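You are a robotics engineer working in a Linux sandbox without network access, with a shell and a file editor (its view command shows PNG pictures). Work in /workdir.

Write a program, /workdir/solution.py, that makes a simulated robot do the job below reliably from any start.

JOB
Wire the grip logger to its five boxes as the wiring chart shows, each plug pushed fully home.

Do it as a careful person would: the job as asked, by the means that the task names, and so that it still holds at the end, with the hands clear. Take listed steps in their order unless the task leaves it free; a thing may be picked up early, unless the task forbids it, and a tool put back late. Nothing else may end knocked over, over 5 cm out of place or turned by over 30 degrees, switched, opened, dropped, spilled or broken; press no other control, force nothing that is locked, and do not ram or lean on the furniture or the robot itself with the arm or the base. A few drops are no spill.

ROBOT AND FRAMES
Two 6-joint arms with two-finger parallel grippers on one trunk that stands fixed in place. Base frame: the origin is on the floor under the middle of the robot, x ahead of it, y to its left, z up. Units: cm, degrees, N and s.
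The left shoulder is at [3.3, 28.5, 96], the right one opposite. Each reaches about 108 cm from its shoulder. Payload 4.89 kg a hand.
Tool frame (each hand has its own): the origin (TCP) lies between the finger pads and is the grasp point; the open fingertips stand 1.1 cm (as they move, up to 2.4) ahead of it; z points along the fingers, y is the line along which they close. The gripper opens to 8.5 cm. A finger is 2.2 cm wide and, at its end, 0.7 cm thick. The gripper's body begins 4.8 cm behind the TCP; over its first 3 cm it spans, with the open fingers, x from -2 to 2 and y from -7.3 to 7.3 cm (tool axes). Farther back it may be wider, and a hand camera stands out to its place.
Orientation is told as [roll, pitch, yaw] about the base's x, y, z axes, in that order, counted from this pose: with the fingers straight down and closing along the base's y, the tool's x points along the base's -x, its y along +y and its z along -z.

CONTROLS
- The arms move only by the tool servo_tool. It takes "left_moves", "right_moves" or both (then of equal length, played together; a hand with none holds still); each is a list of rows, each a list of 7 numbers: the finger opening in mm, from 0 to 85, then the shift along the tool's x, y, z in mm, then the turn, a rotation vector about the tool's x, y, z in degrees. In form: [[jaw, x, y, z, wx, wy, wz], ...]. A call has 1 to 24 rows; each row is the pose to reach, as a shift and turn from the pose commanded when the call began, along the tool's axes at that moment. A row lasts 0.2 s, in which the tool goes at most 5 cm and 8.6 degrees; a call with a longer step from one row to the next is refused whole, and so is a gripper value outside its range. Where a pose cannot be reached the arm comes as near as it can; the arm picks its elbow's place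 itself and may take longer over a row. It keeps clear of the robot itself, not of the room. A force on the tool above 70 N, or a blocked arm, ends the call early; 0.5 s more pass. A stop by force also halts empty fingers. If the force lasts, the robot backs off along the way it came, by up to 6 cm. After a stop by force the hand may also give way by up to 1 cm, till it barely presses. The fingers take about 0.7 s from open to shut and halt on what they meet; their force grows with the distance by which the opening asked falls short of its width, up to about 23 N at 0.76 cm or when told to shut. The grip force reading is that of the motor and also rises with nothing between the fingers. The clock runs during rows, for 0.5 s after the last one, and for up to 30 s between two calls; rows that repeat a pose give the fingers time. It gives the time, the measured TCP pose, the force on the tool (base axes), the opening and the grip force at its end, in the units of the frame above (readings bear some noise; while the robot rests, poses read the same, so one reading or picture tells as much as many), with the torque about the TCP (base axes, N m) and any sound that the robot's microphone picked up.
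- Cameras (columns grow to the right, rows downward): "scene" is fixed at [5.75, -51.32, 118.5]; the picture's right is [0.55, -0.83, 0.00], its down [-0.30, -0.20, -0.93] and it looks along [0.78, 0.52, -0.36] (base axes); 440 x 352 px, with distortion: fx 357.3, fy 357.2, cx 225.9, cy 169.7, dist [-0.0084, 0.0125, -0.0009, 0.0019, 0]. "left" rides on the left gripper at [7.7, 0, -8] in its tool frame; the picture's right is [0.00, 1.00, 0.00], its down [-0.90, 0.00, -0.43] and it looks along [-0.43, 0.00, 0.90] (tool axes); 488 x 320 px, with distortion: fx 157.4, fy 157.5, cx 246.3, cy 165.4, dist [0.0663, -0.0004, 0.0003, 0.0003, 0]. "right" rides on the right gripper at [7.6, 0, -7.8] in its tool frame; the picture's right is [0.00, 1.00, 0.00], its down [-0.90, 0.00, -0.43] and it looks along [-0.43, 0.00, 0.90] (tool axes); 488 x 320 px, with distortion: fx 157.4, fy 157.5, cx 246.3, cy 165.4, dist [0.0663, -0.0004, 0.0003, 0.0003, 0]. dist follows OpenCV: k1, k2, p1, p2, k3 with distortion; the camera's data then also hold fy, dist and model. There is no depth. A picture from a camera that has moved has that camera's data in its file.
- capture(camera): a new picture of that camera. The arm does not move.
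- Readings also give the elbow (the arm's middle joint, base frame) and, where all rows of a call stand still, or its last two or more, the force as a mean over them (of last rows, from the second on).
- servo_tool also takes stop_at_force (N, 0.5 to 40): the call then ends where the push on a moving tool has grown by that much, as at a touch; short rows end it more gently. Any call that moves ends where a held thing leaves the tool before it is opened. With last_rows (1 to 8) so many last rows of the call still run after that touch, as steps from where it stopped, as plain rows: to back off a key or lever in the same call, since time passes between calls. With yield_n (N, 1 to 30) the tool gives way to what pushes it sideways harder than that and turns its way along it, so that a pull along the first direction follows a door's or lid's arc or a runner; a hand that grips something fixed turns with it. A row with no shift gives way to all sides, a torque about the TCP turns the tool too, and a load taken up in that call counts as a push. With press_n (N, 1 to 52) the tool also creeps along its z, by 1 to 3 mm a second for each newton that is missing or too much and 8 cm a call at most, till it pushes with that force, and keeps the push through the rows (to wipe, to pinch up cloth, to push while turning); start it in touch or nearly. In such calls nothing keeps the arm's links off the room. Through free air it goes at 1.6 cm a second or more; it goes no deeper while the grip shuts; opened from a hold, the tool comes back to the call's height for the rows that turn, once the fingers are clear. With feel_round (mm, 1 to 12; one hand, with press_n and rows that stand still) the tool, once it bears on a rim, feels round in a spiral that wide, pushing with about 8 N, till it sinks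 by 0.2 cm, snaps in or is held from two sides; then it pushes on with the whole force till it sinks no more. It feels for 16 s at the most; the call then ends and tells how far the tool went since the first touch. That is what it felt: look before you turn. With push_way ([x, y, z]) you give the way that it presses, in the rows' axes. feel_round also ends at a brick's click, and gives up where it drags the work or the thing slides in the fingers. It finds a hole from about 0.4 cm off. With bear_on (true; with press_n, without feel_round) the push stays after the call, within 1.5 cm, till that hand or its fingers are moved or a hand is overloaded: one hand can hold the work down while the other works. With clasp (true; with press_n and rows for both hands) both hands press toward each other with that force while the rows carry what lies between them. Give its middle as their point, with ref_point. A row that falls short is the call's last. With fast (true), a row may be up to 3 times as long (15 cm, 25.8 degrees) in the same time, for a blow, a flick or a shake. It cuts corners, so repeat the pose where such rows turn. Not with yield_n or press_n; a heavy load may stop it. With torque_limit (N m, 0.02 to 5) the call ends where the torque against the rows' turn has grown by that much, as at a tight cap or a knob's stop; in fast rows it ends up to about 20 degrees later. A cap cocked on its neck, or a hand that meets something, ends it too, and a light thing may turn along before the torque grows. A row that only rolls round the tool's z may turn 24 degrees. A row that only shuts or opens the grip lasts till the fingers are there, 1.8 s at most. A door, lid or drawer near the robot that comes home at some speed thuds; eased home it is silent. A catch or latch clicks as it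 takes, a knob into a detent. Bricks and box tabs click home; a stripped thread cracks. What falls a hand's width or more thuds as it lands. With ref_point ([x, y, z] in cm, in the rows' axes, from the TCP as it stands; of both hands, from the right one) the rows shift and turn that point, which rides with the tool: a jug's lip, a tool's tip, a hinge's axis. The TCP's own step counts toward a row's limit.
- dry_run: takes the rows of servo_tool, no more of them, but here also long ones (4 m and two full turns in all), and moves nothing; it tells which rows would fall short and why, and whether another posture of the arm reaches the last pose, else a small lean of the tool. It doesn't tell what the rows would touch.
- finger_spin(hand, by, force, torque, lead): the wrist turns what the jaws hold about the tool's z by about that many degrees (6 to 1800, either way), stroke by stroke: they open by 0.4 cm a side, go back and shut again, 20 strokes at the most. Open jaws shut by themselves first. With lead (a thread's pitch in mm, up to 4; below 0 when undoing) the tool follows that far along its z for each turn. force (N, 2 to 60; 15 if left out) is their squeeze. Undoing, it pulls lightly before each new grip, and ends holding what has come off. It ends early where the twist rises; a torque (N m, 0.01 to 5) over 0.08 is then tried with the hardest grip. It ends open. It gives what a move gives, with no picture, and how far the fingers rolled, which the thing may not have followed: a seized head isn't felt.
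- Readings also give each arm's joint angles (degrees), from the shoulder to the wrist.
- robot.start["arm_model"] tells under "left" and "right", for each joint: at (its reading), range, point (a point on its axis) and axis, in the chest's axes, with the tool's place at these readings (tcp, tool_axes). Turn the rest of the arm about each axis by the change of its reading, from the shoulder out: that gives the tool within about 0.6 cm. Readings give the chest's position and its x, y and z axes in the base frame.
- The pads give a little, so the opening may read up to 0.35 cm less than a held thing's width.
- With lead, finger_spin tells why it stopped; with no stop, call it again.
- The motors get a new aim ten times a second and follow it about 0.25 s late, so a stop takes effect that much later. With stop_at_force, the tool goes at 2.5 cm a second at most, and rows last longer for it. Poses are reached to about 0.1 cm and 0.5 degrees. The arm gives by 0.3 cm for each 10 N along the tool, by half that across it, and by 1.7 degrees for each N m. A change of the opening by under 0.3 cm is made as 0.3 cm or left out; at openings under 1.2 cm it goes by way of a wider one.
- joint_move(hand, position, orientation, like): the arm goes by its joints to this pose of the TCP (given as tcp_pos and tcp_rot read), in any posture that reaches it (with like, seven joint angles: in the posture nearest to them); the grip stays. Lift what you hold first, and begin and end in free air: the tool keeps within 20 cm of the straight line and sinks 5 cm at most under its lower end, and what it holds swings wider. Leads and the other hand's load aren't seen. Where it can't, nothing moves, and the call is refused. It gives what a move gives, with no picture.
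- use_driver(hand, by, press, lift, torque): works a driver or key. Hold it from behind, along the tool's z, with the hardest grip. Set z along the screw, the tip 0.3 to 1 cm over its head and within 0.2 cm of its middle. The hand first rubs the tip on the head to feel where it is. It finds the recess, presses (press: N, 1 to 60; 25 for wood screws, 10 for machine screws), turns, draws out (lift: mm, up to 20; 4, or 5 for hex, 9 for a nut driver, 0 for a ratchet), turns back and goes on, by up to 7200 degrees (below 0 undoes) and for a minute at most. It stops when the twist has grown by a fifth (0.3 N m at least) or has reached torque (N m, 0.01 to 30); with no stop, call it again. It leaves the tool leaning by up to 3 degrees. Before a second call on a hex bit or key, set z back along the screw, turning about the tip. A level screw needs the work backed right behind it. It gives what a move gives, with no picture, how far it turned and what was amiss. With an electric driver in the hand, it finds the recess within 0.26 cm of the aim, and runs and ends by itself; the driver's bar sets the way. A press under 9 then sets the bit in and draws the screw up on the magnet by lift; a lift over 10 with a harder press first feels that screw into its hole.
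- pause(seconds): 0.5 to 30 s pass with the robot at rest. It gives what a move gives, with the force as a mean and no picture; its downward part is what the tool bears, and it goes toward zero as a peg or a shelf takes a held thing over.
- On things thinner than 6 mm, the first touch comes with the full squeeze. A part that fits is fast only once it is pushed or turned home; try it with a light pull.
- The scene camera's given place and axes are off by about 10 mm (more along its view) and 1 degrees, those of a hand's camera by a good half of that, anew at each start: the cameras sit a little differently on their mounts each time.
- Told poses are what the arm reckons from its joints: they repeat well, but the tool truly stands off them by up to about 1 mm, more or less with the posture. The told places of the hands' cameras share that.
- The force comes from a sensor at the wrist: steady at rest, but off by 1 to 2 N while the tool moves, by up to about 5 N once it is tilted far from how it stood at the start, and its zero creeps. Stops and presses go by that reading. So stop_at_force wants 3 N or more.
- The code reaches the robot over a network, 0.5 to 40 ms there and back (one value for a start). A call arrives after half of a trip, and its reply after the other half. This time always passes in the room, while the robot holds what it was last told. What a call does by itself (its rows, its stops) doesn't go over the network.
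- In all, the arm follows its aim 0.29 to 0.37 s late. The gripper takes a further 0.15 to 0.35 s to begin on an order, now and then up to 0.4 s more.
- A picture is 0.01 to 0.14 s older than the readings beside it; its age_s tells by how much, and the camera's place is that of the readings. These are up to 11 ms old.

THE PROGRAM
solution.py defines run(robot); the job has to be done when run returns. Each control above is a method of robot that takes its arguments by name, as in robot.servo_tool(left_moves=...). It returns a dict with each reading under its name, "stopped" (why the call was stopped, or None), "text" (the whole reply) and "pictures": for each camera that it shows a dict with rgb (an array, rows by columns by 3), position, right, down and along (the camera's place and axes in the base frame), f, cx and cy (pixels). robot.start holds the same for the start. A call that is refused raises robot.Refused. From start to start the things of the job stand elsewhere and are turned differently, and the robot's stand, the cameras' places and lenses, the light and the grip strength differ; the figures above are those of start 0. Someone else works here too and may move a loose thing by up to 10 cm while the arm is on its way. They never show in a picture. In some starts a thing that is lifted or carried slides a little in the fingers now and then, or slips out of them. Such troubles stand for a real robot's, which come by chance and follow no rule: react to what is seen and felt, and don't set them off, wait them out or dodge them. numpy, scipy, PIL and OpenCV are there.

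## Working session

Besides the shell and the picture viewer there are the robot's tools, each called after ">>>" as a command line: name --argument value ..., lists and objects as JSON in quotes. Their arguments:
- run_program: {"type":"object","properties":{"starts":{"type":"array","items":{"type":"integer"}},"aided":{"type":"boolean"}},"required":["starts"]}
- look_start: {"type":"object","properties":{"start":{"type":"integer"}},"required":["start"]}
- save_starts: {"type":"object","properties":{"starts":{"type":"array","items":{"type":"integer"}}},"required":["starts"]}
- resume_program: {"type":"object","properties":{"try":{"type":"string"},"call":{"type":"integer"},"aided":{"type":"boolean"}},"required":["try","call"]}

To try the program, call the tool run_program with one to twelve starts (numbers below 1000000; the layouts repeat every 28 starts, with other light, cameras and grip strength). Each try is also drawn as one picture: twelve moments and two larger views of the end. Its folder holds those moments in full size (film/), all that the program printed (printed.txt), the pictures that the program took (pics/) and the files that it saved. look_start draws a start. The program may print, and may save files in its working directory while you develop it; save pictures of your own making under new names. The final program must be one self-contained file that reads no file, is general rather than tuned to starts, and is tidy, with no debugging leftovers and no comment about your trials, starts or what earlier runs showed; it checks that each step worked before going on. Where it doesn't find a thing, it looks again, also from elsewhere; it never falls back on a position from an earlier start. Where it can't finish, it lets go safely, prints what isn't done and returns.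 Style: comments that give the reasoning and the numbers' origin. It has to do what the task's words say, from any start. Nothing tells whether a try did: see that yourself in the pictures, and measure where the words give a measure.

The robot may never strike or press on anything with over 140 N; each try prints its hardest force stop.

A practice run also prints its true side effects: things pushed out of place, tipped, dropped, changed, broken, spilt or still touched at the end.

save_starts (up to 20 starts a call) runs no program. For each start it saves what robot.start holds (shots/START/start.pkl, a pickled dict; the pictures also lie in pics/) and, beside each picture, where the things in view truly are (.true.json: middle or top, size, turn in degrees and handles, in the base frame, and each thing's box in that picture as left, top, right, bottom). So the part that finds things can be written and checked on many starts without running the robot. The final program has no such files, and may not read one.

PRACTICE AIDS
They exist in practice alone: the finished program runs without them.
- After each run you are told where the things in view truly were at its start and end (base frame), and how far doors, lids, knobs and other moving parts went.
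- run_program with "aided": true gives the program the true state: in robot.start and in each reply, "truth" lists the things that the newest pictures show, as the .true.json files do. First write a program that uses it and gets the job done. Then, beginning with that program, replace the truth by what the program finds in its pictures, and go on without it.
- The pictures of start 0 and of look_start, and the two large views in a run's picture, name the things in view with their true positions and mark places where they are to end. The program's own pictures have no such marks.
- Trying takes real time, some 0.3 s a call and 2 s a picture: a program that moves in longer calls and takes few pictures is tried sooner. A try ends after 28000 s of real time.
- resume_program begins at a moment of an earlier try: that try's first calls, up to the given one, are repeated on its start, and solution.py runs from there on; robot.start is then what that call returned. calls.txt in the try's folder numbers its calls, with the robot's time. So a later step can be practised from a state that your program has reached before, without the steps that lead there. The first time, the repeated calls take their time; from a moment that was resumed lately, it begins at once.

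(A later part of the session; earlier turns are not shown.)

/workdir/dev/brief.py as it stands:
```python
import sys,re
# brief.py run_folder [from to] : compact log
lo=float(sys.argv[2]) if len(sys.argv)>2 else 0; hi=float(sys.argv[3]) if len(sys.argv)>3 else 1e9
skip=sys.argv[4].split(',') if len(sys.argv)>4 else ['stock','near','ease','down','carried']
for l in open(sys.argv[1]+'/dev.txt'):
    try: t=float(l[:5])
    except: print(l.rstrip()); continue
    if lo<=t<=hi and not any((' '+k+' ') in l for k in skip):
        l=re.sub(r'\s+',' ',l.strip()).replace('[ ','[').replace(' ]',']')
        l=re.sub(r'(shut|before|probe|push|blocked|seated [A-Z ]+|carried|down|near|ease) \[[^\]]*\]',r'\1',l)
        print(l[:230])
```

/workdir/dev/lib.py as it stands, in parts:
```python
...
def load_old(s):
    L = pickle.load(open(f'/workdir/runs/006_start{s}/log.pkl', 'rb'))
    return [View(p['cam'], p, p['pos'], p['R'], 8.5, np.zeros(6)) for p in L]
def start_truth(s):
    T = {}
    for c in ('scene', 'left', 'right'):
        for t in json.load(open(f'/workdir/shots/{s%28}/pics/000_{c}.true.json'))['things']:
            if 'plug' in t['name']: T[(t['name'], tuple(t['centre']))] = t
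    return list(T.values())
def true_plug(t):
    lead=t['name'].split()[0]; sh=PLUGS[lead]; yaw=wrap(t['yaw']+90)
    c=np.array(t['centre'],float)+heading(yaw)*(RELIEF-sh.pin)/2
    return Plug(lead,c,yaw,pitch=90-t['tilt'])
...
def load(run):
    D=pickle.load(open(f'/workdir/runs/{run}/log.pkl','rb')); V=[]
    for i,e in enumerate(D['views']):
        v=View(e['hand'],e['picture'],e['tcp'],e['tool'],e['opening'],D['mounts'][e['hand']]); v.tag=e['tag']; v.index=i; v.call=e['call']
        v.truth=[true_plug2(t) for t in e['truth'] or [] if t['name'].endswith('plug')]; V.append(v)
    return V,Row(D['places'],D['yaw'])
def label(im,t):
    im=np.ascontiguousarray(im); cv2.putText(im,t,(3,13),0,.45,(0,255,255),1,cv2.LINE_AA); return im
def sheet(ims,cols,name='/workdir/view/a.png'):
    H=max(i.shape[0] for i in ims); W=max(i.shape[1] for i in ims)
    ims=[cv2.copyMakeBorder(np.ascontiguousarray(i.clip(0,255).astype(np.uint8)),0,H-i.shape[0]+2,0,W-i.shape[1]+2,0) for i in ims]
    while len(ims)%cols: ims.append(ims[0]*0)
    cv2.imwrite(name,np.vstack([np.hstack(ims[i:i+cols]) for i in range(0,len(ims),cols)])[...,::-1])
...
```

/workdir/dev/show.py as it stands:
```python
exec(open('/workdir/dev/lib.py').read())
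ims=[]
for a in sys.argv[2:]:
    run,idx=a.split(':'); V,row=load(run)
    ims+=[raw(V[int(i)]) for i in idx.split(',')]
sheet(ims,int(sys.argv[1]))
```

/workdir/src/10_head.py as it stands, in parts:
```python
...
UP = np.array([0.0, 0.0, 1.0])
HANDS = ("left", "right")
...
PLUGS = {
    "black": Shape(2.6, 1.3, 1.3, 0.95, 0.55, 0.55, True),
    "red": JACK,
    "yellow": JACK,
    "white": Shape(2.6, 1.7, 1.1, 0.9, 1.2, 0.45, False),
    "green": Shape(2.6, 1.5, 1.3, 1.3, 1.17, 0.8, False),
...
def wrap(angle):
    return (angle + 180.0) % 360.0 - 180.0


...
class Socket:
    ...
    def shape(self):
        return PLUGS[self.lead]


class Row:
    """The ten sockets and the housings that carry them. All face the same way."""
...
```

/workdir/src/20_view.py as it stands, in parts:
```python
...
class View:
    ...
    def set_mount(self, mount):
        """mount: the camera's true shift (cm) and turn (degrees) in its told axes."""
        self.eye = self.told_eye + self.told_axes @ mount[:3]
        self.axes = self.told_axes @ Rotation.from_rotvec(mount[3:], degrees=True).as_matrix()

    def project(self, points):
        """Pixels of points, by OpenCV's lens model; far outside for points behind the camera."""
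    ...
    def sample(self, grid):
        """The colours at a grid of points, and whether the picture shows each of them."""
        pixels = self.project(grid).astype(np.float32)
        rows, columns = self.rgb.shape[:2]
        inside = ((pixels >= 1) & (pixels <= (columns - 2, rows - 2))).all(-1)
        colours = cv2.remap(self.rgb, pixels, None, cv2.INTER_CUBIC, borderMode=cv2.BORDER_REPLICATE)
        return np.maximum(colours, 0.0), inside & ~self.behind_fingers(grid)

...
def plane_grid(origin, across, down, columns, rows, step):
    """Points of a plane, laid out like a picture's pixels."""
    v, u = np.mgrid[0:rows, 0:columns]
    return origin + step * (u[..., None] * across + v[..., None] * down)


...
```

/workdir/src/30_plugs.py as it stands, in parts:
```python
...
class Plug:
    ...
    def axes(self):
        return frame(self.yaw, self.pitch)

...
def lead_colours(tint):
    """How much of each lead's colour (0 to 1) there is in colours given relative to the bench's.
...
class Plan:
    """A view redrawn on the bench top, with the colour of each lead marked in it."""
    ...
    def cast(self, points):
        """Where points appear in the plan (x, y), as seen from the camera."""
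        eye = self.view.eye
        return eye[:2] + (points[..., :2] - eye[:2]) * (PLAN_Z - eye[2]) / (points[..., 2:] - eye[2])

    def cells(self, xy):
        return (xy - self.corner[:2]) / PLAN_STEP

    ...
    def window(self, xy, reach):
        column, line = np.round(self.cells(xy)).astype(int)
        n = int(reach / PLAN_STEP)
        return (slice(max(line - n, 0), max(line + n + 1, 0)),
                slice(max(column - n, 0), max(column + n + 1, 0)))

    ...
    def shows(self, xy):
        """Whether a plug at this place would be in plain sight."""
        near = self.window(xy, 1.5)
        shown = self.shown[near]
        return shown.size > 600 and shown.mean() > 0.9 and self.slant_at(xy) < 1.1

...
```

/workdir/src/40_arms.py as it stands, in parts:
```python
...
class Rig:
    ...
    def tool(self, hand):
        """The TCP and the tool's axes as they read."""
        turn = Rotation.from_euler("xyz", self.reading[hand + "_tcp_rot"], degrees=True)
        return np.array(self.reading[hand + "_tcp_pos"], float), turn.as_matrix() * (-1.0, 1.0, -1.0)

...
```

View /workdir/view/a.png

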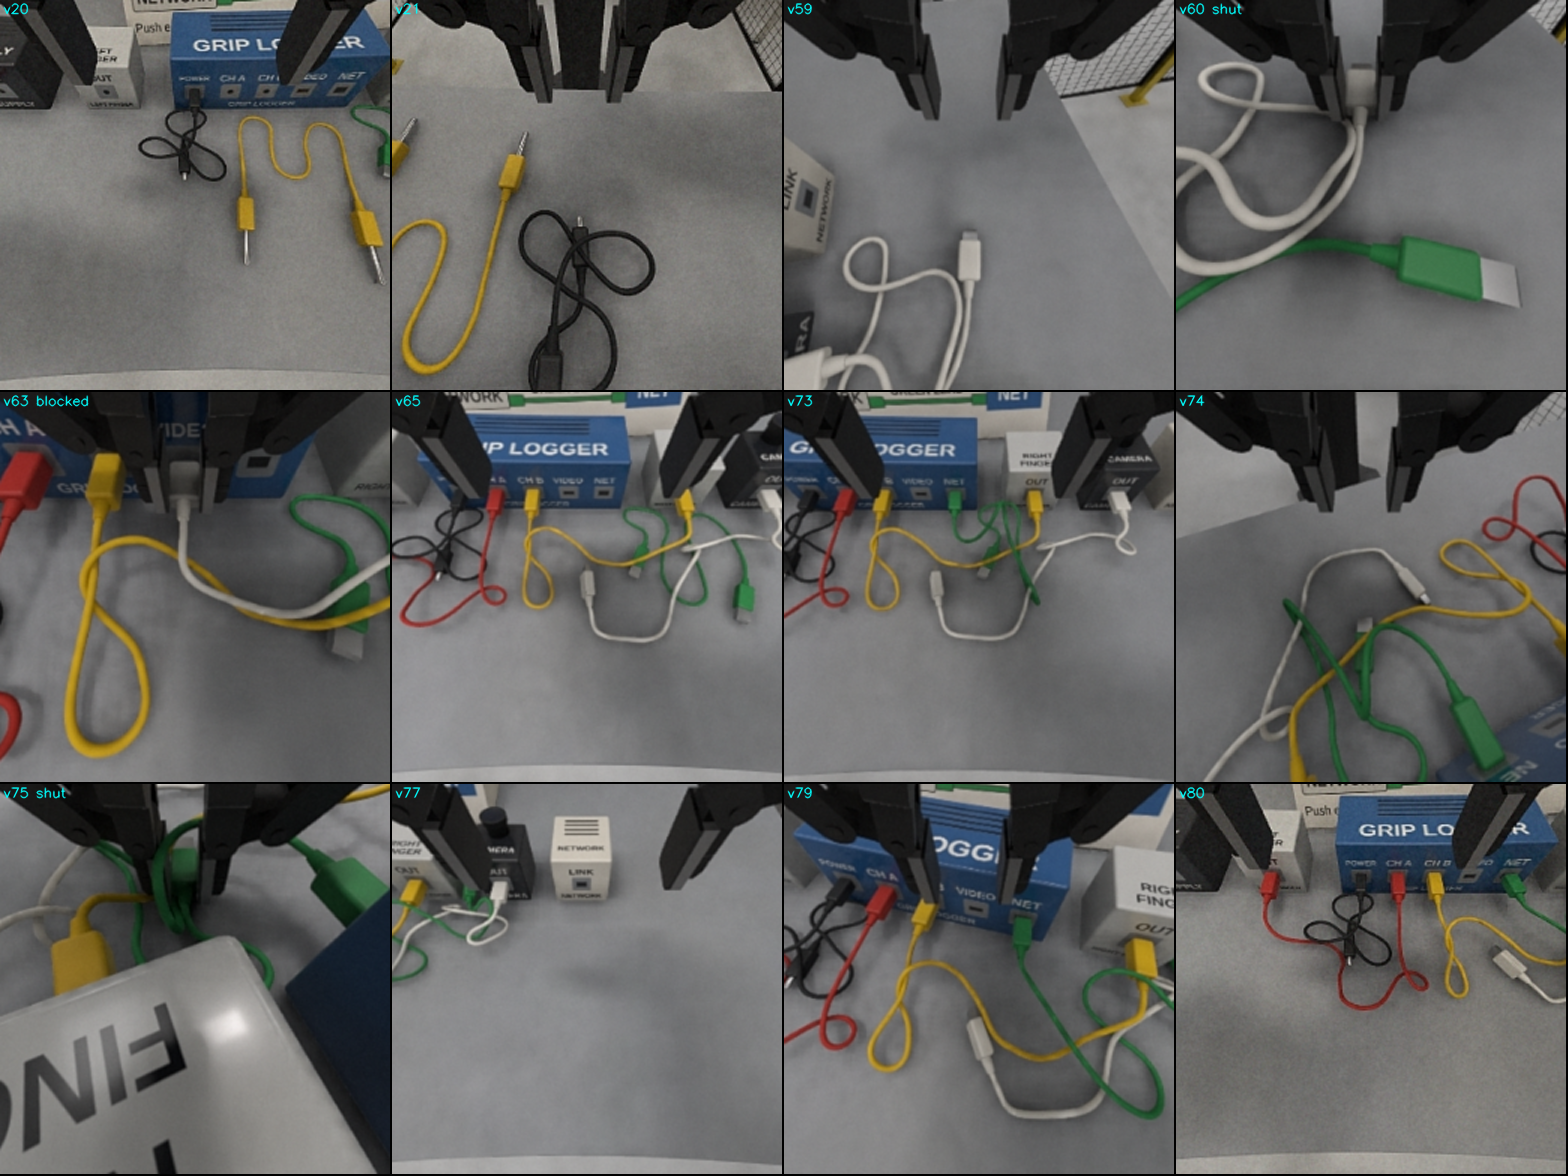

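```bash
cd /workdir; cat > dev/story.py <<'E'
import sys,re
# one line per attempt
for run in sys.argv[1:]:
    print('==',run); cur=''
    for l in open('/workdir/runs/'+run+'/dev.txt'):
        l=re.sub(r'\s+',' ',l.strip()).replace('[ ','[').replace(' ]',']'); w=l.split(' ')
        if len(w)<3: continue
        k=w[2]; v=re.search(r' (v\d+)',l); v=v.group(1) if v else ''
        off=re.search(r'off \[(\S+) (\S+) (\S+)\] dyaw (\S+) pitch (\S+)',l); off='(%.1f %.1f %s %s)'%(float(off[1]),float(off[3]),off[4],off[5]) if off else ''
        F=re.search(r'F \[(\S+) (\S+) (\S+)\] w (\S+)',l); rel=re.search(r'rel \[(\S+)',l)
        if k=='TASK':
            if cur: print(cur)
            m=re.search(r'TASK (\w+) \[(\S+) (\S+) \S+\] (.*)',l); cur='%s %s %s(%.0f,%.0f) %s:'%(w[0],w[1],m[1],float(m[2]),float(m[3]),m[4])
        elif k=='pick': cur+=' '+w[4][0].upper()+' '+' '.join(w[8:]).replace(' False','').replace('.0','')
        elif k=='down' and float(F[3])>3: cur+=' downF%s'%F[3]
        elif k=='shut': cur+=' shut w%s %s%s'%(F[4],v,off)
        elif k=='before': cur+=' bef%s%s'%(off,' w'+F[4] if float(F[4])<1 else '')
        elif k=='blocked': cur+=' BLOCKED '+v
        elif k=='push': cur+=' push %s %s'%(F[1],rel[1])
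        elif k=='seated':
            m=re.search(r'TRUE \w+ \[(\S+)',l); cur+=' seated %s %s'%(m[1] if m else '',v)
        elif k=='lay': cur+=' lay'
        elif k=='STOP': cur+=' STOP:'+l.split(':',1)[-1][:22]
        elif k.isupper() and k not in ('TEXT',) or k.startswith('*'): cur+=' '+' '.join(w[2:])
        elif k in ('Traceback','File') or 'Error' in l: print(l)
    print(cur)
E
python3 dev/story.py 009_start0 009_start1 009_start3 | cut -c1-190; python3 -c "import mujoco" ; which gcc cc g++ clang; python3 -c "import numba"
```

```text
== 009_start0
13 c21 black(68,13) 173 POWER: L -187 6 shut w1.28 v15(0.8 -2.0 0 0) bef(0.7 -2.1 -1 0) push -18.6 0.13 seated 85.22 v19
64 c44 black(68,24) 136 SUPPLY: L 136 6 shut w1.28 v22(0.8 -2.0 -0 0) bef(0.8 -2.1 0 0) push -18.2 0.25 seated 85.12 v26
99 c66 red(79,36) 174 LEFT FINGER: L 174 6 shut w1.48 v29(0.6 -1.9 0 0) bef(0.6 -2.0 0 0) push -21.5 0.06 seated 85. v33
137 c89 red(78,25) 174 CH A: L 170 6 STOP: the force on the tool downF4.7
156 c96 red(78,25) 174 CH A: L 170 6 downF11.6 shut w1.72 v38(0.7 -2.6 6 0)
180 c106 red(78,25) -180 CH A: L -176 6 downF7.8 shut w1.8 v41(0.6 -2.3 3 0)
205 c118 yellow(70,3) -169 CH B: L -169 6 shut w1.48 v44(0.7 -2.0 0 0) bef(0.7 -2.1 -1 0) push -23.9 0.05 seated 85. v48
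242 c140 yellow(74,-7) -155 RIGHT FINGER: R -156 6 shut w1.48 v51(0.8 -1.9 0 0) bef(0.9 -2.0 -1 0) push -27.3 -0.13 seated 85. v55
278 c162 white(81,-47) -174 CAMERA: R -173 6 shut w1.72 v58(0.9 -2.1 -1 1) bef(0.8 -2.2 -1 1) push -24.7 0.06 seated 85.15 v62
313 c185 white(76,-36) 29 VIDEO: R -146 6 shut w1.72 v65(1.2 -2.2 -0 -1) bef(1.1 -2.3 -1 0) BLOCKED v68 lay
350 c208 white(70,-9) 11 VIDEO: R 11 6 shut w1.76 v72(1.4 -2.1 -1 2) bef(1.3 -2.2 -1 2) BLOCKED v75 lay
380 c229 white(70,-7) 10 VIDEO: R 10 6 shut w1.68 v79(1.2 -2.3 0 2) bef(1.2 -2.2 0 3) BLOCKED v82 lay
410 c250 green(76,-25) -144 NET: R -147 6 shut w1.52 v86(1.2 -2.2 1 0) bef(1.2 -2.2 -0 0) push -29.1 -0.12 seated 85.15 v90
444 c272 green(70,-15) -136 NETWORK:
449 c274 red(78,25) -174 CH A: L -172 6 downF3.2 shut w1.52 v94(0.7 -2.0 0 -1) bef(0.7 -1.8 0 -6) BLOCKED v97 lay
486 c297 red(74,5) -3 CH A: L -3 6 downF3.1 shut w1.68 v101(0.7 -2.0 2 0)
500 c307 red(74,5) -5 CH A: L -4 6 shut w1.68 v104(0.6 -2.1 1 1)
515 c317 red(74,6) -4 CH A: L -3 6 shut w1.84 v107(0.8 -2.2 5 6)
531 c327 green(71,-15) -136 NETWORK: R -137 6 downF4.2 shut w1.52 v110(2.1 -2.2 1 0) bef(1.9 -1.6 -0 -28) BLOCKED v113 lay STOP: the force on the tool
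565 c349 green(78,-37) -64 NETWORK: R -66 6 STOP: the force on the tool
577 c356 green(78,-36) -66 NETWORK: R -67 6 shut w1.28 v119(0.9 -1.9 77 -2)
593 c366 green(78,-36) -67 NETWORK: R -68 6 shut w1.28 v122(1.0 -2.0 91 -2)
610 c376 green(78,-36) -67 NETWORK: R -68 6 shut w1.28 v125(1.1 -1.9 95 -2)
627 c386 white(76,-40) 146 VIDEO: R 139 6 shut w1.68 v128(1.6 -2.0 -0 8) bef(1.5 -2.0 1 8) BLOCKED v131 lay
662 c408 green(78,-35) -80 NETWORK: R -82 6 shut w1.32 v135(0.9 -1.9 1 0)
680 c418 green(78,-34) -80 NETWORK: R -82 6 shut w1.32 v138(1.0 -1.8 84 -3)
698 c428 green(78,-34) -81 NETWORK: R -83 6 shut w1.32 v141(1.0 -1.8 67 -3)
715 c438 green(78,-34) -80 NETWORK: R -82 6 shut w1.32 v144(0.8 -1.8 76 -3)
733 c448 red(74,6) 1 CH A: L 0 6 shut w1.68 v147(0.4 -2.1 1 2)
750 c458 red(74,6) -2 CH A: L -2 6 downF3.5 shut w1.72 v150(0.9 -2.1 3 -1)
767 c468 red(74,6) -4 CH A: L -4 6 downF3.2 shut w1.64 v153(0.8 -2.1 -0 1) bef(0.8 -2.0 -0 0) STOP: the force on the tool push -1.3 -2.19 lay
799 c490 red(85,3) -2 CH A: L 0 6 shut w1.48 v160(0.7 0.9 -0 0) STOP: the held thing left t
812 c500 red(84,3) -7 CH A: L -6 6 shut w1.64 v164(0.4 0.8 -31 -4) STOP: the held thing left t
825 c510 red(82,2) -15 CH A: L -15 6 shut w1.52 v168(1.6 -2.0 104 3) bef(1.6 -2.0 97 3) push -20.3 0.13 seated 86.78 v172
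852 c531 white(72,-13) -5 VIDEO: R -6 6 shut w1.72 v175(1.3 -2.0 1 8) bef(1.2 -1.9 1 8) BLOCKED v178 lay
882 c552 white(69,-13) 21 VIDEO: R 21 6 shut w1.72 v182(1.1 -2.1 -1 5) bef(1.1 -2.1 -1 5) BLOCKED v185 lay
911 c573 green(78,-34) -79 NETWORK: R -82 6 shut w1.32 v189(1.0 -1.9 87 -1)
928 c583 green(78,-34) -81 NETWORK: R -82 6 shut w1.32 v192(1.0 -1.9 146 -1)
946 c593 green(79,-34) -81 NETWORK: R -82 6 shut w1.32 v195(0.9 -1.9 67 -1)
963 c603 green(79,-34) -81 NETWORK: R -82 6 shut w1.32 v198(0.9 -1.9 39 -1)
== 009_start1
13 c21 black(80,11) -173 POWER:
44 c27 red(69,31) -176 LEFT FINGER: L -172 6 shut w1.51 v17(0.6 -2.0 1 -1) bef(0.6 -1.9 0 -1) push -23.5 0.01 seated 85. v21
82 c50 red(70,19) -172 CH A: L -171 6 shut w1.48 v24(0.5 -1.9 0 0) bef(0.5 -1.9 0 -3) STOP: the force on the tool push 11. -0.23 seated 84.2 v28
121 c73 black(81,-0) -178 POWER:
130 c76 yellow(70,-14) -179 CH B: R 181 6 shut w1.48 v32(0.8 -1.9 -0 0) bef(0.8 -1.9 0 0) push -29.9 -0.07 seated 85. v36
163 c98 yellow(69,-3) 162 RIGHT FINGER: R 162 6 shut w1.48 v39(0.7 -1.9 0 0) bef(0.7 -2.0 0 0) push -28.3 -0.09 seated 85. v43
200 c120 black(80,0) -177 POWER: R 183 6 STOP: the force on the tool
226 c132 black(80,0) -178 POWER: R 183 6 STOP: the force on the tool
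253 c144 black(80,0) -178 POWER: R 183 6 STOP: the force on the tool
278 c156 black(80,0) -178 POWER: R 183 6 STOP: the force on the tool
304 c168 white(75,-56) 175 CAMERA: R -184 6 shut w1.69 v58(1.0 -2.1 0 0) bef(0.9 -2.2 -1 1) push -26.3 0.01 seated 85.25 v62
339 c191 white(73,-43) -121 VIDEO: R -121 6 shut w1.72 v65(0.9 -2.2 -180 2) bef(0.9 -2.2 -180 -2) BLOCKED v68 lay STOP: the force on the tool
371 c212 white(75,-15) -7 VIDEO: R -7 6 shut w1.72 v72(1.1 -2.1 0 0) bef(1.0 -2.2 0 0) BLOCKED v75 lay
401 c233 black(79,11) 20 POWER: R 183 6 STOP: the force on the tool
433 c247 green(68,-38) 144 NETWORK: R 144 6 shut w1.48 v83(1.0 -2.0 -1 0) bef(1.0 -2.0 0 0) push -27.4 -0.07 seated 85.25 v87
466 c269 green(77,-40) 161 NET: R 162 6 shut w1.51 v90(1.1 -1.7 -1 -6) bef(1.1 -1.8 0 -8) BLOCKED v93 lay
500 c291 black(80,11) 22 POWER: R 183 6 STOP: the force on the tool
532 c305 green(74,-18) 70 NET: R 71 6 shut w1.51 v101(0.9 -2.0 -1 0) bef(0.9 -2.1 0 -2) push -26. -0.1 seated 85.15 v105
560 c326 black(80,11) -179 POWER:
569 c331 white(69,-11) 27 VIDEO: R 27 6 shut w1.72 v110(0.8 -2.1 0 0) bef(0.9 -2.1 -1 0) BLOCKED v113 lay
601 c353 black(80,11) 20 POWER:
613 c358 white(74,-14) -3 VIDEO: R -4 6 shut w1.69 v119(1.0 -2.1 -0 3) bef(1.0 -2.1 0 1) push -29.1 -0.12 seated 85.15 v123
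643 c380 black(80,11) 19 POWER:
664 c392 black(80,11) -173 POWER:
684 c404 black(80,11) -172 POWER:
705 c416 black(80,11) -172 POWER:
== 009_start3
13 c21 black(71,5) 175 POWER: L -184 6 shut w1.32 v18(1.0 -2.0 0 2) bef(1.0 -2.0 -1 2) push -28.4 -0.08 seated 85.22 v22
76 c50 black(72,5) 168 SUPPLY:
88 c53 red(75,44) 177 LEFT FINGER: L 178 6 shut w1.47 v26(0.6 -1.9 -0 0) bef(0.6 -2.0 0 0) push -26.2 0.02 seated 85. v30
128 c77 red(73,31) 28 CH A: L 28 6 shut w1.51 v33(0.6 -1.8 -0 0) bef(0.5 -1.9 -1 0) push -27.2 -0.03 seated 84.9 v37
160 c98 black(74,4) 179 SUPPLY:
169 c101 white(70,-37) -160 CAMERA: R -159 6 shut w1.72 v41(0.9 -2.1 -1 0) bef(1.0 -2.2 -1 0) BLOCKED v44 lay
204 c124 white(69,-32) -54 VIDEO: R -55 6 shut w1.11 v48(0.8 -1.8 160 0)
220 c134 black(74,4) 176 SUPPLY:
229 c137 green(71,-20) 152 NET: R 153 6 shut w1.47 v52(1.0 -2.0 -0 0) bef(1.0 -2.1 0 0) push -28.5 -0.07 seated 85.25 v56
261 c160 green(77,-10) 154 NETWORK: R 152 6 downF8.4 shut w0.23 v59(0.9 -2.8 13 -6)
285 c170 black(74,4) 177 SUPPLY:
293 c173 yellow(83,-4) -168 RIGHT FINGER: R 191 -8 STOP: the force on the tool downF4.4
312 c182 black(74,4) 179 SUPPLY:
320 c185 yellow(82,11) 149 CH B: L -32 6 True STOP: the force on the tool
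334 c192 black(74,4) 178 SUPPLY:
343 c195 green(77,-11) 162 NETWORK: R 157 6 downF6.7 STOP: the held thing left t shut w1.51 v69(1.1 -2.6 2 0) bef(0.9 -3.2 -3 21) push -5.7 0.59 lay STOP: the force on the tool
378 c219 green(78,-29) -32 NETWORK: R -31 6 shut w1.47 v76(1.0 -2.0 0 3) bef(1.2 -2.0 0 3) push -29.1 -0.08 seated 85.15 v80
404 c240 white(68,-32) -54 VIDEO: R -55 6 shut w1.07 v83(0.8 -1.9 76 -2)
420 c250 white(65,-25) -172 VIDEO: R -170 6 downF7.6 shut w1.68 v86(0.7 -2.4 180 0)
441 c261 black(74,4) 176 SUPPLY:
450 c264 yellow(83,-3) 10 CH B: R 10 6 True STOP: the force on the tool
464 c272 black(74,4) 177 SUPPLY:
473 c275 yellow(81,10) 139 CH B: L -30 6 True STOP: the force on the tool
486 c282 black(74,4) 178 SUPPLY:
494 c285 yellow(83,-4) -165 RIGHT FINGER: R 191 -8 STOP: the force on the tool
513 c294 black(74,4) 177 SUPPLY:
522 c297 white(84,-5) 16 VIDEO:
529 c300 yellow(81,10) 138 CH B: L -30 6 True STOP: the force on the tool downF4.2
545 c307 black(74,4) 178 SUPPLY:
553 c310 yellow(83,-4) -164 RIGHT FINGER: R 191 -8 STOP: the force on the tool downF3.9
573 c319 black(74,4) 178 SUPPLY:
582 c322 yellow(81,10) 136 CH B: L -31 6 True STOP: the force on the tool downF4.8
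596 c329 black(74,4) 178 SUPPLY:
604 c332 yellow(83,-4) -163 RIGHT FINGER: R 191 -8 STOP: the force on the tool
623 c341 black(74,4) 178 SUPPLY:
632 c344 yellow(81,10) 140 CH B: L -35 6 True STOP: the force on the tool
645 c351 black(74,4) 179 SUPPLY:
654 c354 yellow(83,-4) -163 RIGHT FINGER: R 191 -8 STOP: the force on the tool downF3.2
672 c363 black(74,4) 178 SUPPLY:
682 c366 yellow(81,10) 139 CH B: L -35 6 True STOP: the force on the toolwhich: no gcc in (/usr/local/sbin:/usr/local/bin:/usr/sbin:/usr/bin:/sbin:/bin)
which: no cc in (/usr/local/sbin:/usr/local/bin:/usr/sbin:/usr/bin:/sbin:/bin)
which: no g++ in (/usr/local/sbin:/usr/local/bin:/usr/sbin:/usr/bin:/sbin:/bin)
which: no clang in (/usr/local/sbin:/usr/local/bin:/usr/sbin:/usr/bin:/sbin:/bin)
Traceback (most recent call last):
  File "<string>", line 1, in <module>
    import numba
ModuleNotFoundError: No module named 'numba'
```

```bash
cd /workdir; python3 dev/brief.py runs/009_start1 95 112 stock | cut -c1-170;  python3 dev/brief.py runs/009_start1 200 226 stock | cut -c1-200; python3 dev/brief.py runs/009_start0 137 156 stock | cut -c1-200; grep -h "70 N\|above 70\|backs\|backed" runs/009_start0/dev.txt | cut -c1-250; grep -h -B1 "blocked" runs/009_start*/dev.txt | grep probe | sed 's/.*F \[/[/' | cut -c1-80 | tr -s ' ' | tr '\n' ';'; python3 dev/show.py 5 009_start1:14,25,27,44,45,46,64,65,71 009_start0:35,36,38,64,109,116,117 009_start3:23,24,47,62
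```

```text
97 c55 down F [-0.1 -0.3 0.5] w 2.91
99 c57 shut F [-0.2 -0.2 0.6] w 1.48 v24 TRUE red [69.99 19.04 74.8] off [0.5 0.03 -1.91] dyaw 0 pitch 0
106 c60 carried F [0. 0.6 0.4] w 1.51 v25 TRUE red [81.1 -2.38 80.65] off [0.46 -0.01 -1.91] dyaw -1 pitch -3
108 c62 before F [0.5 0.4 -0.1] w 1.51 v26 TRUE red [81.1 -2.4 77.65] off [0.52 -0.07 -1.92] dyaw 0 pitch -3
109 c63 near F [-0.1 0.4 -0.2] w 1.51 rel [-3.31 0. -0.1]
110 c64 probe F [-2.3 -2. -0.8] w 1.51 rel [-2.54 -0.1 -0.14]
110 c65 STOP stopped in row 11 (left hand): the force on the tool changed by as much as was asked; the commanded pose now lies on the row's line, as far along as the tool
200 c120 TASK black [80.49 0. 74.65] -177 POWER
215 c126 pick black right [81.63 -0.01 76.75] 183 6.0 False
218 c128 STOP stopped in row 4 (right hand): the force on the tool changed by as much as was asked; the commanded pose now lies on the row's line, as far along as the tool got
219 c128 down F [-0.8 0.9 2.7] w 2.73 stopped in row 4 (right hand): the force on the to
226 c132 TASK black [80.48 0.04 74.65] -178 POWER
137 c89 TASK red [78.28 25.07 74.75] 174 CH A
145 c91 pick red left [78.74 25.03 76.75] 170 6.0 False
148 c93 STOP stopped in row 7 (left hand): the force on the tool changed by as much as was asked; the commanded pose now lies on the row's line, as far along as the tool got
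150 c93 down F [0. 0.1 4.7] w 2.92 stopped in row 7 (left hand): the force on the too
156 c96 TASK red [78.3 25.04 74.75] 174 CH A
  786 c481     STOP stopped in row 4 (left hand): the force on the tool passed its limit at 70 N (the readings are from after the stop); the commanded pose is now the measured one
[-14.1 -2. 1.2] w 1.72 rel [-0.74 0.08 -0.01];[-15.1 -1.4 1.7] w 1.72 rel [-0.86 0.07 -0.04];[-14. -1. 1.8] w 1.68 rel [-0.72 0.01 0.01];[-10.6 -1. -0.3] w 1.52 rel [-2.86 -0.04 -0.09];[-19. -0.8 -7.2] w 1.48 rel [-1.47 0. -0.62];[-23.3 -3.8 5.3] w 1.68 rel [-1.04 0.08 0.1 ];[-15.3 -1. -0.4] w 1.72 rel [-0.93 -0.04 -0.04];[-11.2 -2. 2.6] w 1.72 rel [-0.69 0.06 0.09];[-16.4 -4. 3.3] w 1.69 rel [-0.77 -0.05 0.01];[-10.9 -1.6 5.7] w 1.69 rel [-0.72 -0.03 0.07];[-26. -1. 3.6] w 1.48 rel [-1.49 -0.01 -0.09];[-13.6 -2.2 4.6] w 1.72 rel [-0.69 -0.05 0.02];[-8.6 -0.7 -3.7] w 1.73 rel [-0.76 -0.03 0.05];[-13. -4.1 4.9] w 1.72 rel [-0.69 -0.05 0.06];
```

View /workdir/view/a.png

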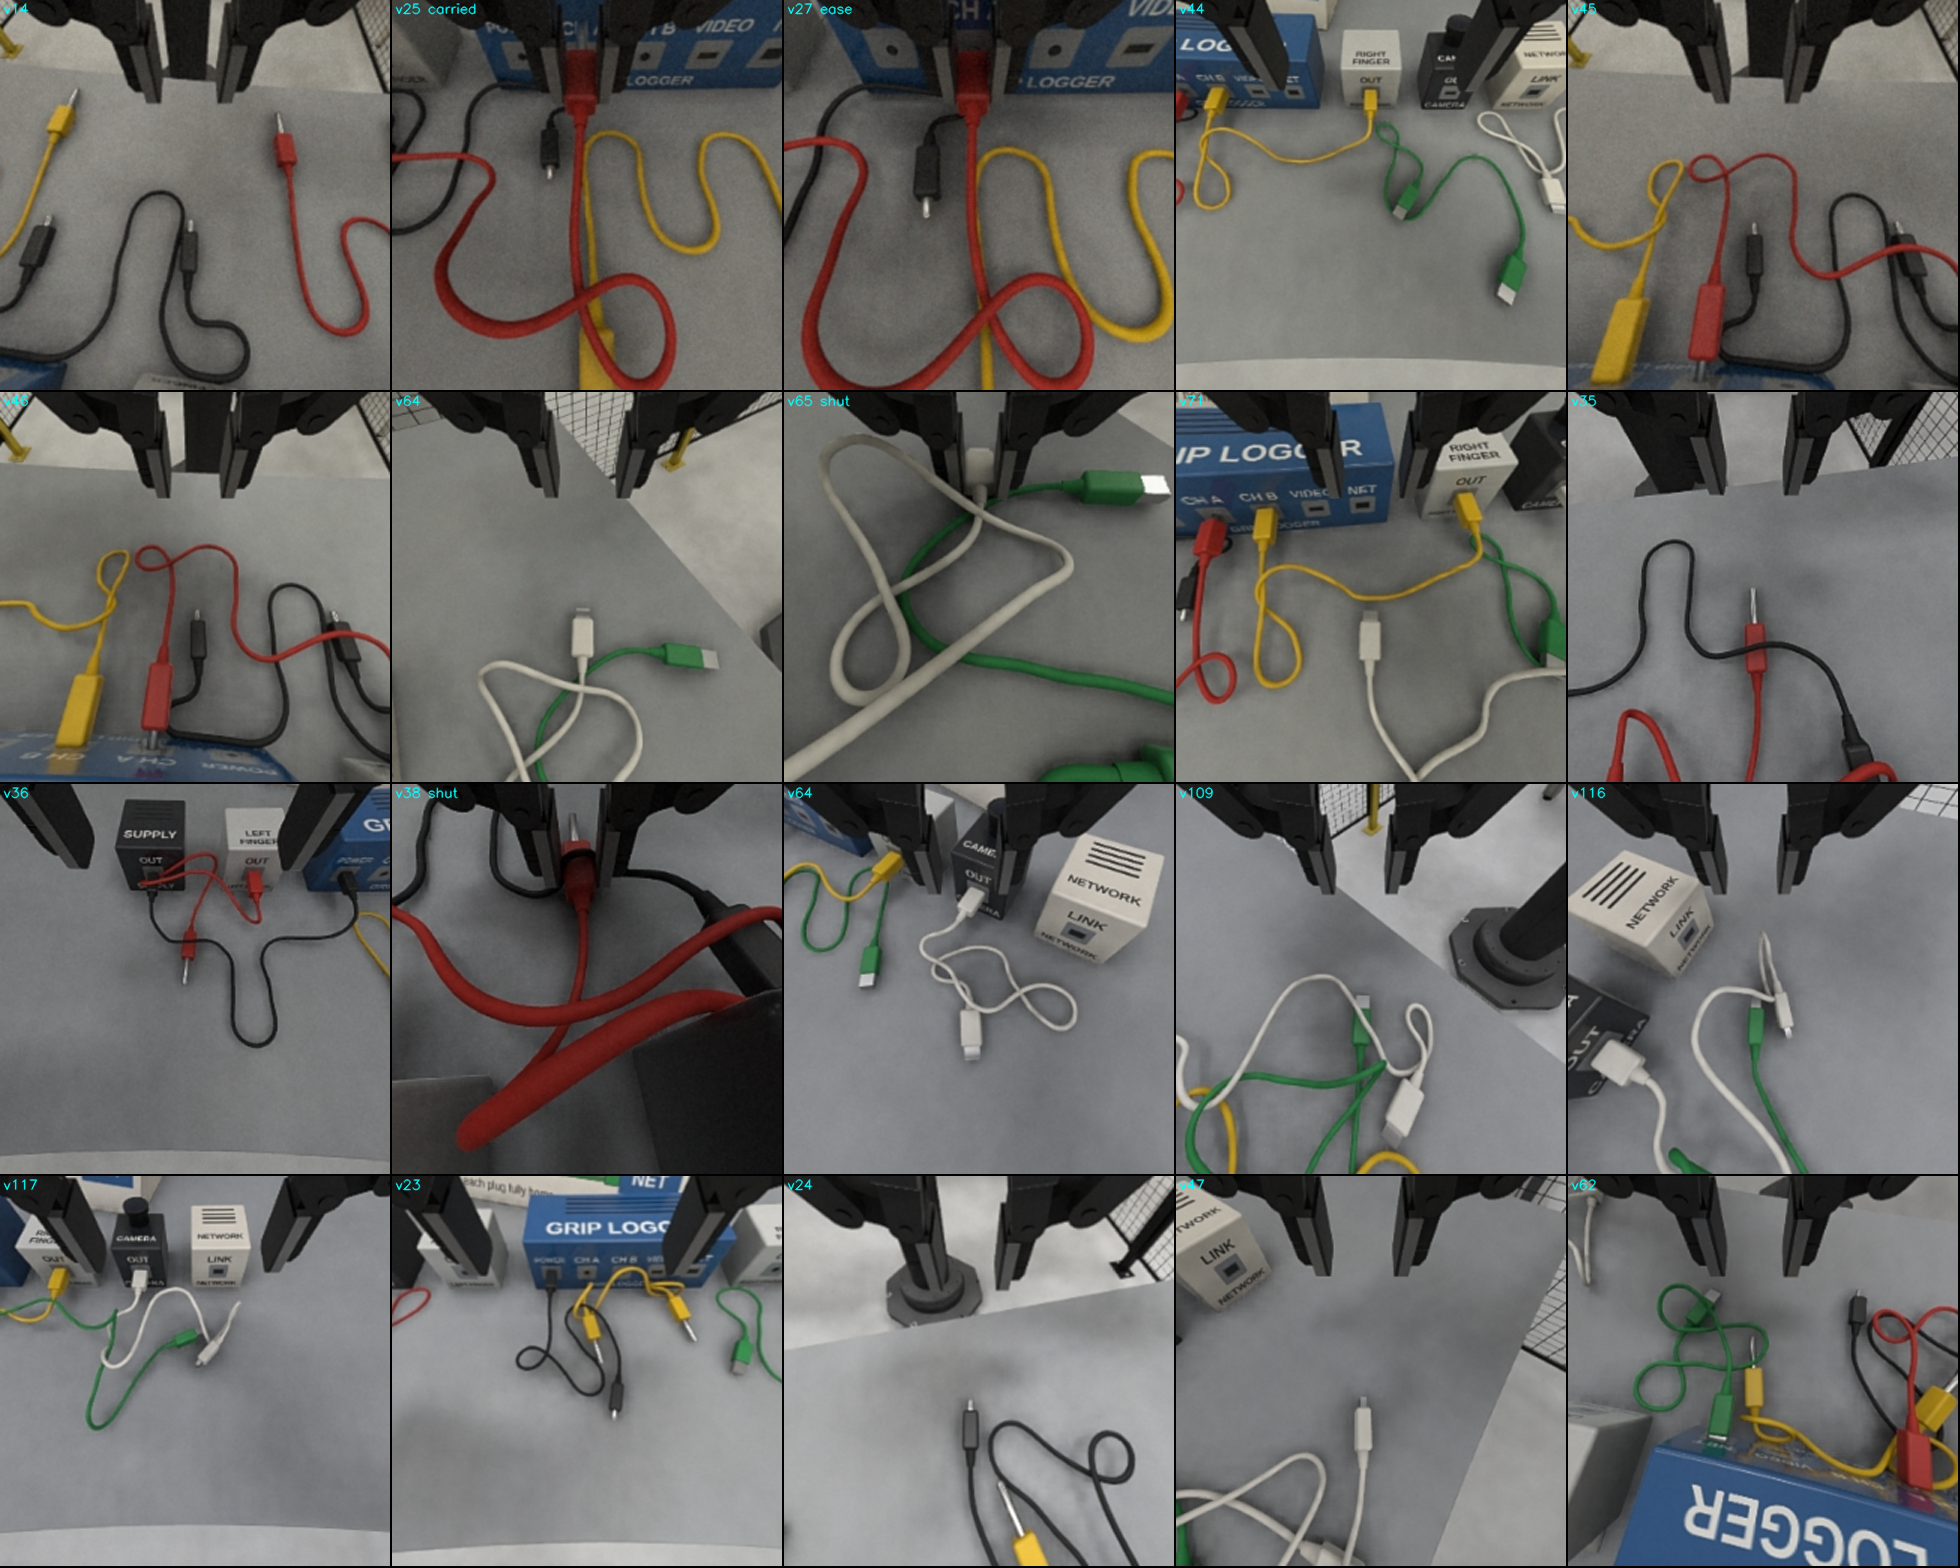

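```bash
cd /workdir; python3 - <<'E'
exec(open('/workdir/dev/lib.py').read())
ims=[]
def crop(v,q,t):
    g=plane_grid(q.centre+q.axes@(3.4,1.6,.25),-q.axes[:,1],-q.axes[:,0],107,200,.03)
    c,_=v.sample(g); return label((c*230/np.percentile(c,99.5)).clip(0,255).astype(np.uint8),t)
for run,idx,lead in (('009_start1',(57,58,59,64,65,66,71,72,109,110,118,119),'white'),('009_start3',(40,41,42,47,48,85,86),'white'),('009_start0',(57,58,64,65,71,72,78,79,127,128,174,175,181,182),'white'),('009_start1',(82,83,84,89,90,100,101),'green'),('009_start0',(85,86,118,119,121,122),'green'),('009_start3',(51,52,53,75,76),'green')):
    V,row=load(run)
    for i in idx:
        v=V[i]; Q=[q for q in v.truth if q.lead==lead and abs(q.centre[2]-77.6)>.15]
        if not Q: continue
        q=min(Q,key=lambda q:np.linalg.norm((q.centre-v.tcp)[:2]))
        yaw=math.degrees(math.atan2(-v.tool[1,0],-v.tool[0,0])); d=wrap(q.yaw-yaw)
        if abs(d)>30: q=Plug(lead,q.centre,yaw)
        ims.append(crop(v,q,'%s:%d %d'%(run[-1],i,d)))
sheet(ims,17)
E
```

```text
(no output)
```

View /workdir/view/a.png

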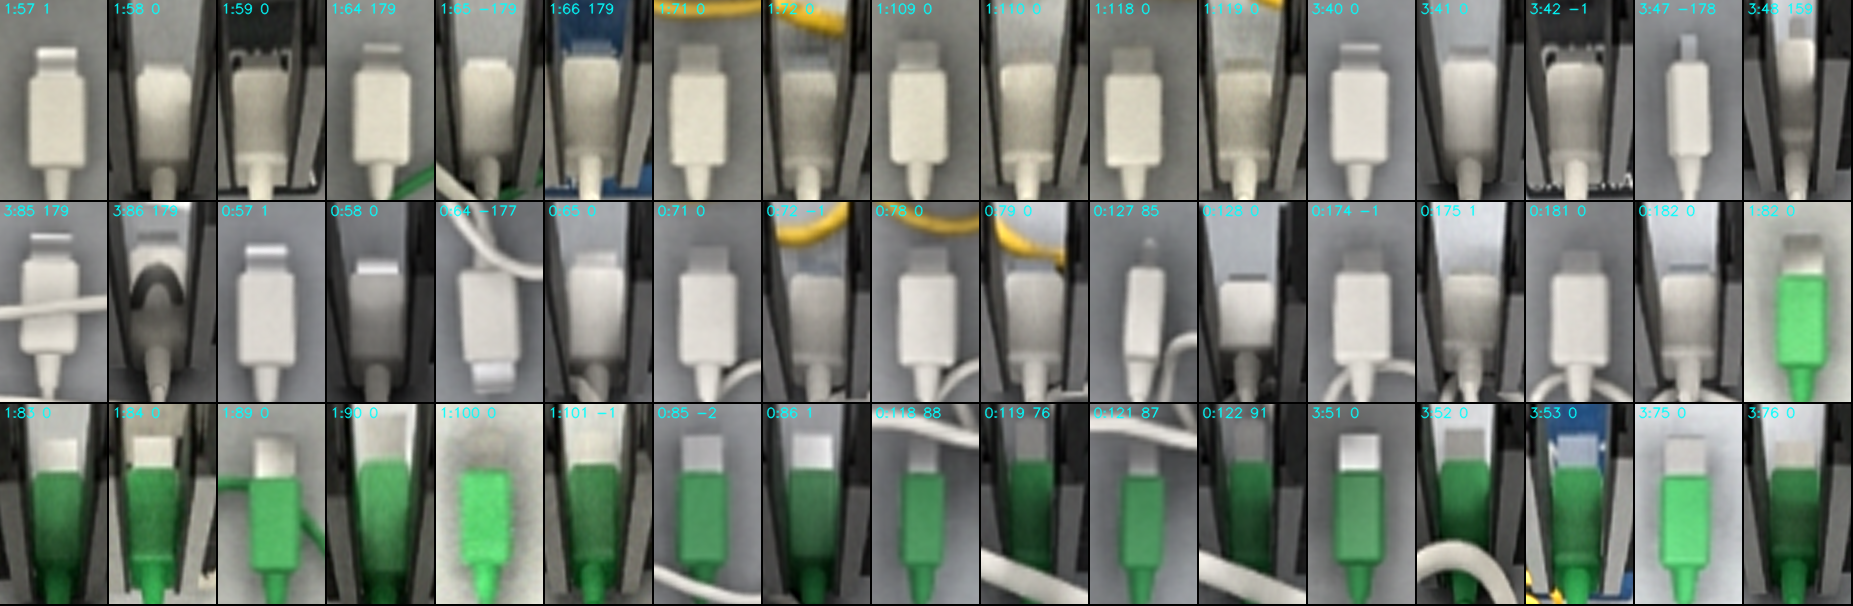

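```bash
cd /workdir; python3 - <<'E'
exec(open('/workdir/dev/lib.py').read())
A={k:[] for k in PLUGS}
for run in ('009_start0','009_start1','009_start2','009_start3'):
    V,row=load(run); seen=set()
    for v in V[10:]:
        if v.tag: continue
        for q in v.truth:
            rel=(v.eye-q.centre)@q.axes
            key=(q.lead,tuple(np.round(q.centre)),round(rel[0]/3),round(rel[1]/3))
            if np.hypot(*rel[:2])/rel[2]>.25 or abs(q.centre[2]-74-q.shape.height/2)>.11 or abs(q.pitch)>1 or key in seen: continue
            seen.add(key)
            g=plane_grid(q.centre+q.axes@(-4,-1.5,q.shape.height/2-.08),q.axes[:,0],q.axes[:,1],450,150,.02)
            c,sh=v.sample(g)
            if sh.mean()<.95: continue
            b=np.median(np.vstack([c[:10].reshape(-1,3),c[-10:].reshape(-1,3)]),axis=0); t=c/b
            m=lead_colours(t)[q.lead]
            if m[60:90,170:230].mean()<.6 or m[70:80,90:120].mean()<.5: continue
            A[q.lead].append(t)
ims=[]
for k,L in A.items():
    t=np.median(L,axis=0); m=lead_colours(t)[k]
    f={'white':t.mean(-1),'black':-t.mean(-1),'red':t[...,0]-t[...,1],'green':t[...,1]-t[...,0],'yellow':t[...,1]-t[...,2]}[k]
    h=int(PLUGS[k].width/2/.02)
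    side=np.r_[75-h+3:75-h+9,75+h-9:75+h-3]
    pr=np.gradient(ndimage.gaussian_filter1d(f[side].mean(0),2)); ac=np.gradient(ndimage.gaussian_filter1d(f[:,170:230].mean(1),2))
    ms=m[side].mean(0)>.5; ma=m[:,170:230].mean(1)>.5
    print(k,len(L),'edges x %.2f %.2f'%(pr[:200].argmax()*.02-4,(200+pr[200:].argmin())*.02-4),'y %.2f %.2f'%(ac.argmax()*.02-1.5,ac.argmin()*.02-1.5),'| mask x %.2f %.2f y %.2f %.2f'%(np.flatnonzero(ms)[0]*.02-4,np.flatnonzero(ms)[-1]*.02-4,np.flatnonzero(ma)[0]*.02-1.5,np.flatnonzero(ma)[-1]*.02-1.5), 'body tint',t[60:90,170:230].mean((0,1)))
    im=(t*140).clip(0,255).astype(np.uint8)
    for x in range(0,450,50): im[:8,x]=255
    ims.append(im)
sheet(ims,3)
E
```

```text
black 4 edges x -1.40 1.34 y -0.60 0.68 | mask x -1.40 1.30 y -0.62 0.72 body tint [0.47 0.47 0.46]
red 11 edges x -1.58 1.56 y -0.80 0.80 | mask x -1.54 1.48 y -0.76 0.76 body tint [1.34 0.53 0.48]
yellow 16 edges x -1.76 1.40 y -0.76 0.66 | mask x -1.74 1.40 y -0.82 0.78 body tint [1.72 1.41 0.52]
white 10 edges x -1.40 1.20 y -0.72 0.92 | mask x -1.36 1.18 y -0.68 0.90 body tint [1.66 1.61 1.53]
green 10 edges x -1.38 1.24 y -0.76 0.80 | mask x -1.38 1.22 y -0.70 0.82 body tint [0.58 1.09 0.68]
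```

View /workdir/view/a.png

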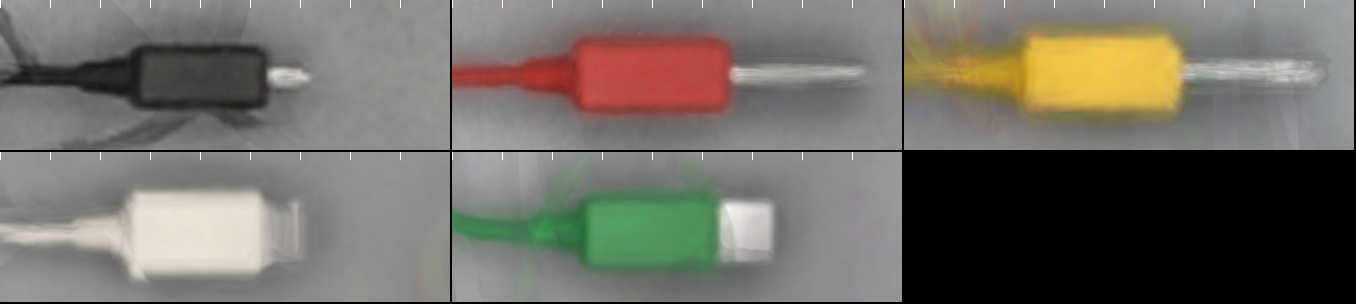

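```bash
cd /workdir; export OMP_NUM_THREADS=1 OPENBLAS_NUM_THREADS=1; python3 - <<'E'
exec(open('/workdir/dev/lib.py').read())
def old(s):
    V=load_old(s); pl,yaw,m=pickle.load(open(f'dev/cal{s}.pkl','rb')); T=[true_plug(t) for t in start_truth(s)]
    for v in V: v.set_mount(m[v.hand]); v.truth=T; v.tag=''
    return [V[i] for i in (0,1,10,11,12,13)],Row(pl,yaw)
for run in ('009_start0','009_start1','009_start2','009_start3',4,15,22,23,26):
    V,row=load(run) if isinstance(run,str) else old(run)
    for hand in HANDS:
        top=[];sh=[];fin=[];wh=[];cord=[]
        for v in [v for v in V if not v.tag and v.hand==hand][(5 if isinstance(run,str) else 0):][:14]:
            P=Plan(v,row); L=P.tint.mean(-1)
            grey=v.rgb.mean(-1); tip=v.tcp+v.tool@(1.1,0,0)
            pts=np.array([v.tcp+v.tool@(1.3,s*(v.opening/2+1.0),z) for s in (-1,1) for z in (-.5,-1,-1.5)]); px=v.project(pts).round().astype(int)
            fin.append(np.median(grey[px[:,1],px[:,0]])/P.bench.mean())
            for q in v.truth:
                if q.centre[2]>75 or not P.shows(q.centre[:2]): continue
                c=np.round(P.cells(P.cast(q.centre+UP*q.shape.height/2))).astype(int); val=L[c[1]-2:c[1]+3,c[0]-2:c[0]+3].mean()
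                if q.lead=='black': top.append(val)
                if q.lead=='white': wh.append(val)
                if q.lead in ('red','yellow','green'):
                    w=P.window(q.centre[:2],2.2); m=(np.ptp(P.tint[w],axis=-1)<.12); sh.append(np.percentile(L[w][m],3))
        f=lambda a: '%.2f-%.2f'%(min(a),max(a)) if a else '-'
        print(run,hand,'bench %.0f'%P.bench.mean(),'finger',f(fin),'black',f(top),'shadow',f(sh),'white',f(wh))
E
```

```text
009_start0 left bench 127 finger 0.11-1.02 black 0.41-0.55 shadow 0.19-0.77 white -
009_start0 right bench 144 finger 0.16-0.79 black - shadow 0.43-0.77 white 1.50-1.77
009_start1 left bench 111 finger 0.35-1.05 black 0.32-0.58 shadow 0.51-0.76 white 1.64-1.64
009_start1 right bench 134 finger 0.14-0.60 black 0.28-0.56 shadow 0.36-0.81 white 1.55-1.67
009_start2 left bench 113 finger 0.15-0.62 black 0.18-0.51 shadow 0.49-0.78 white 1.43-1.72
009_start2 right bench 133 finger 0.27-0.74 black 0.28-0.39 shadow 0.37-0.80 white 1.47-1.62
009_start3 left bench 158 finger 0.16-1.01 black 0.35-0.69 shadow 0.27-0.80 white -
009_start3 right bench 128 finger 0.15-0.90 black 0.42-0.50 shadow 0.29-0.76 white 1.22-1.72
4 left bench 163 finger 0.32-0.85 black 0.37-0.52 shadow 0.34-0.79 white -
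4 right bench 140 finger 0.71-0.81 black 0.39-0.58 shadow 0.31-0.74 white 1.49-1.53
15 left bench 150 finger 0.73-0.98 black 0.42-0.47 shadow 0.54-0.85 white -
15 right bench 177 finger 0.49-0.94 black - shadow 0.55-0.77 white 1.48-1.70
22 left bench 143 finger 0.55-0.68 black 0.40-0.50 shadow 0.56-0.76 white -
22 right bench 142 finger 0.34-0.94 black 0.35-0.36 shadow 0.53-0.78 white 1.48-1.55
23 left bench 120 finger 0.36-0.93 black 0.42-0.43 shadow 0.37-0.76 white -
23 right bench 117 finger 0.71-0.88 black 0.50-0.50 shadow 0.45-0.79 white 1.58-1.63
26 left bench 142 finger 0.56-0.68 black 0.39-0.45 shadow 0.09-0.80 white -
26 right bench 145 finger 0.49-0.80 black 0.39-0.45 shadow 0.35-0.82 white 1.47-1.58
```

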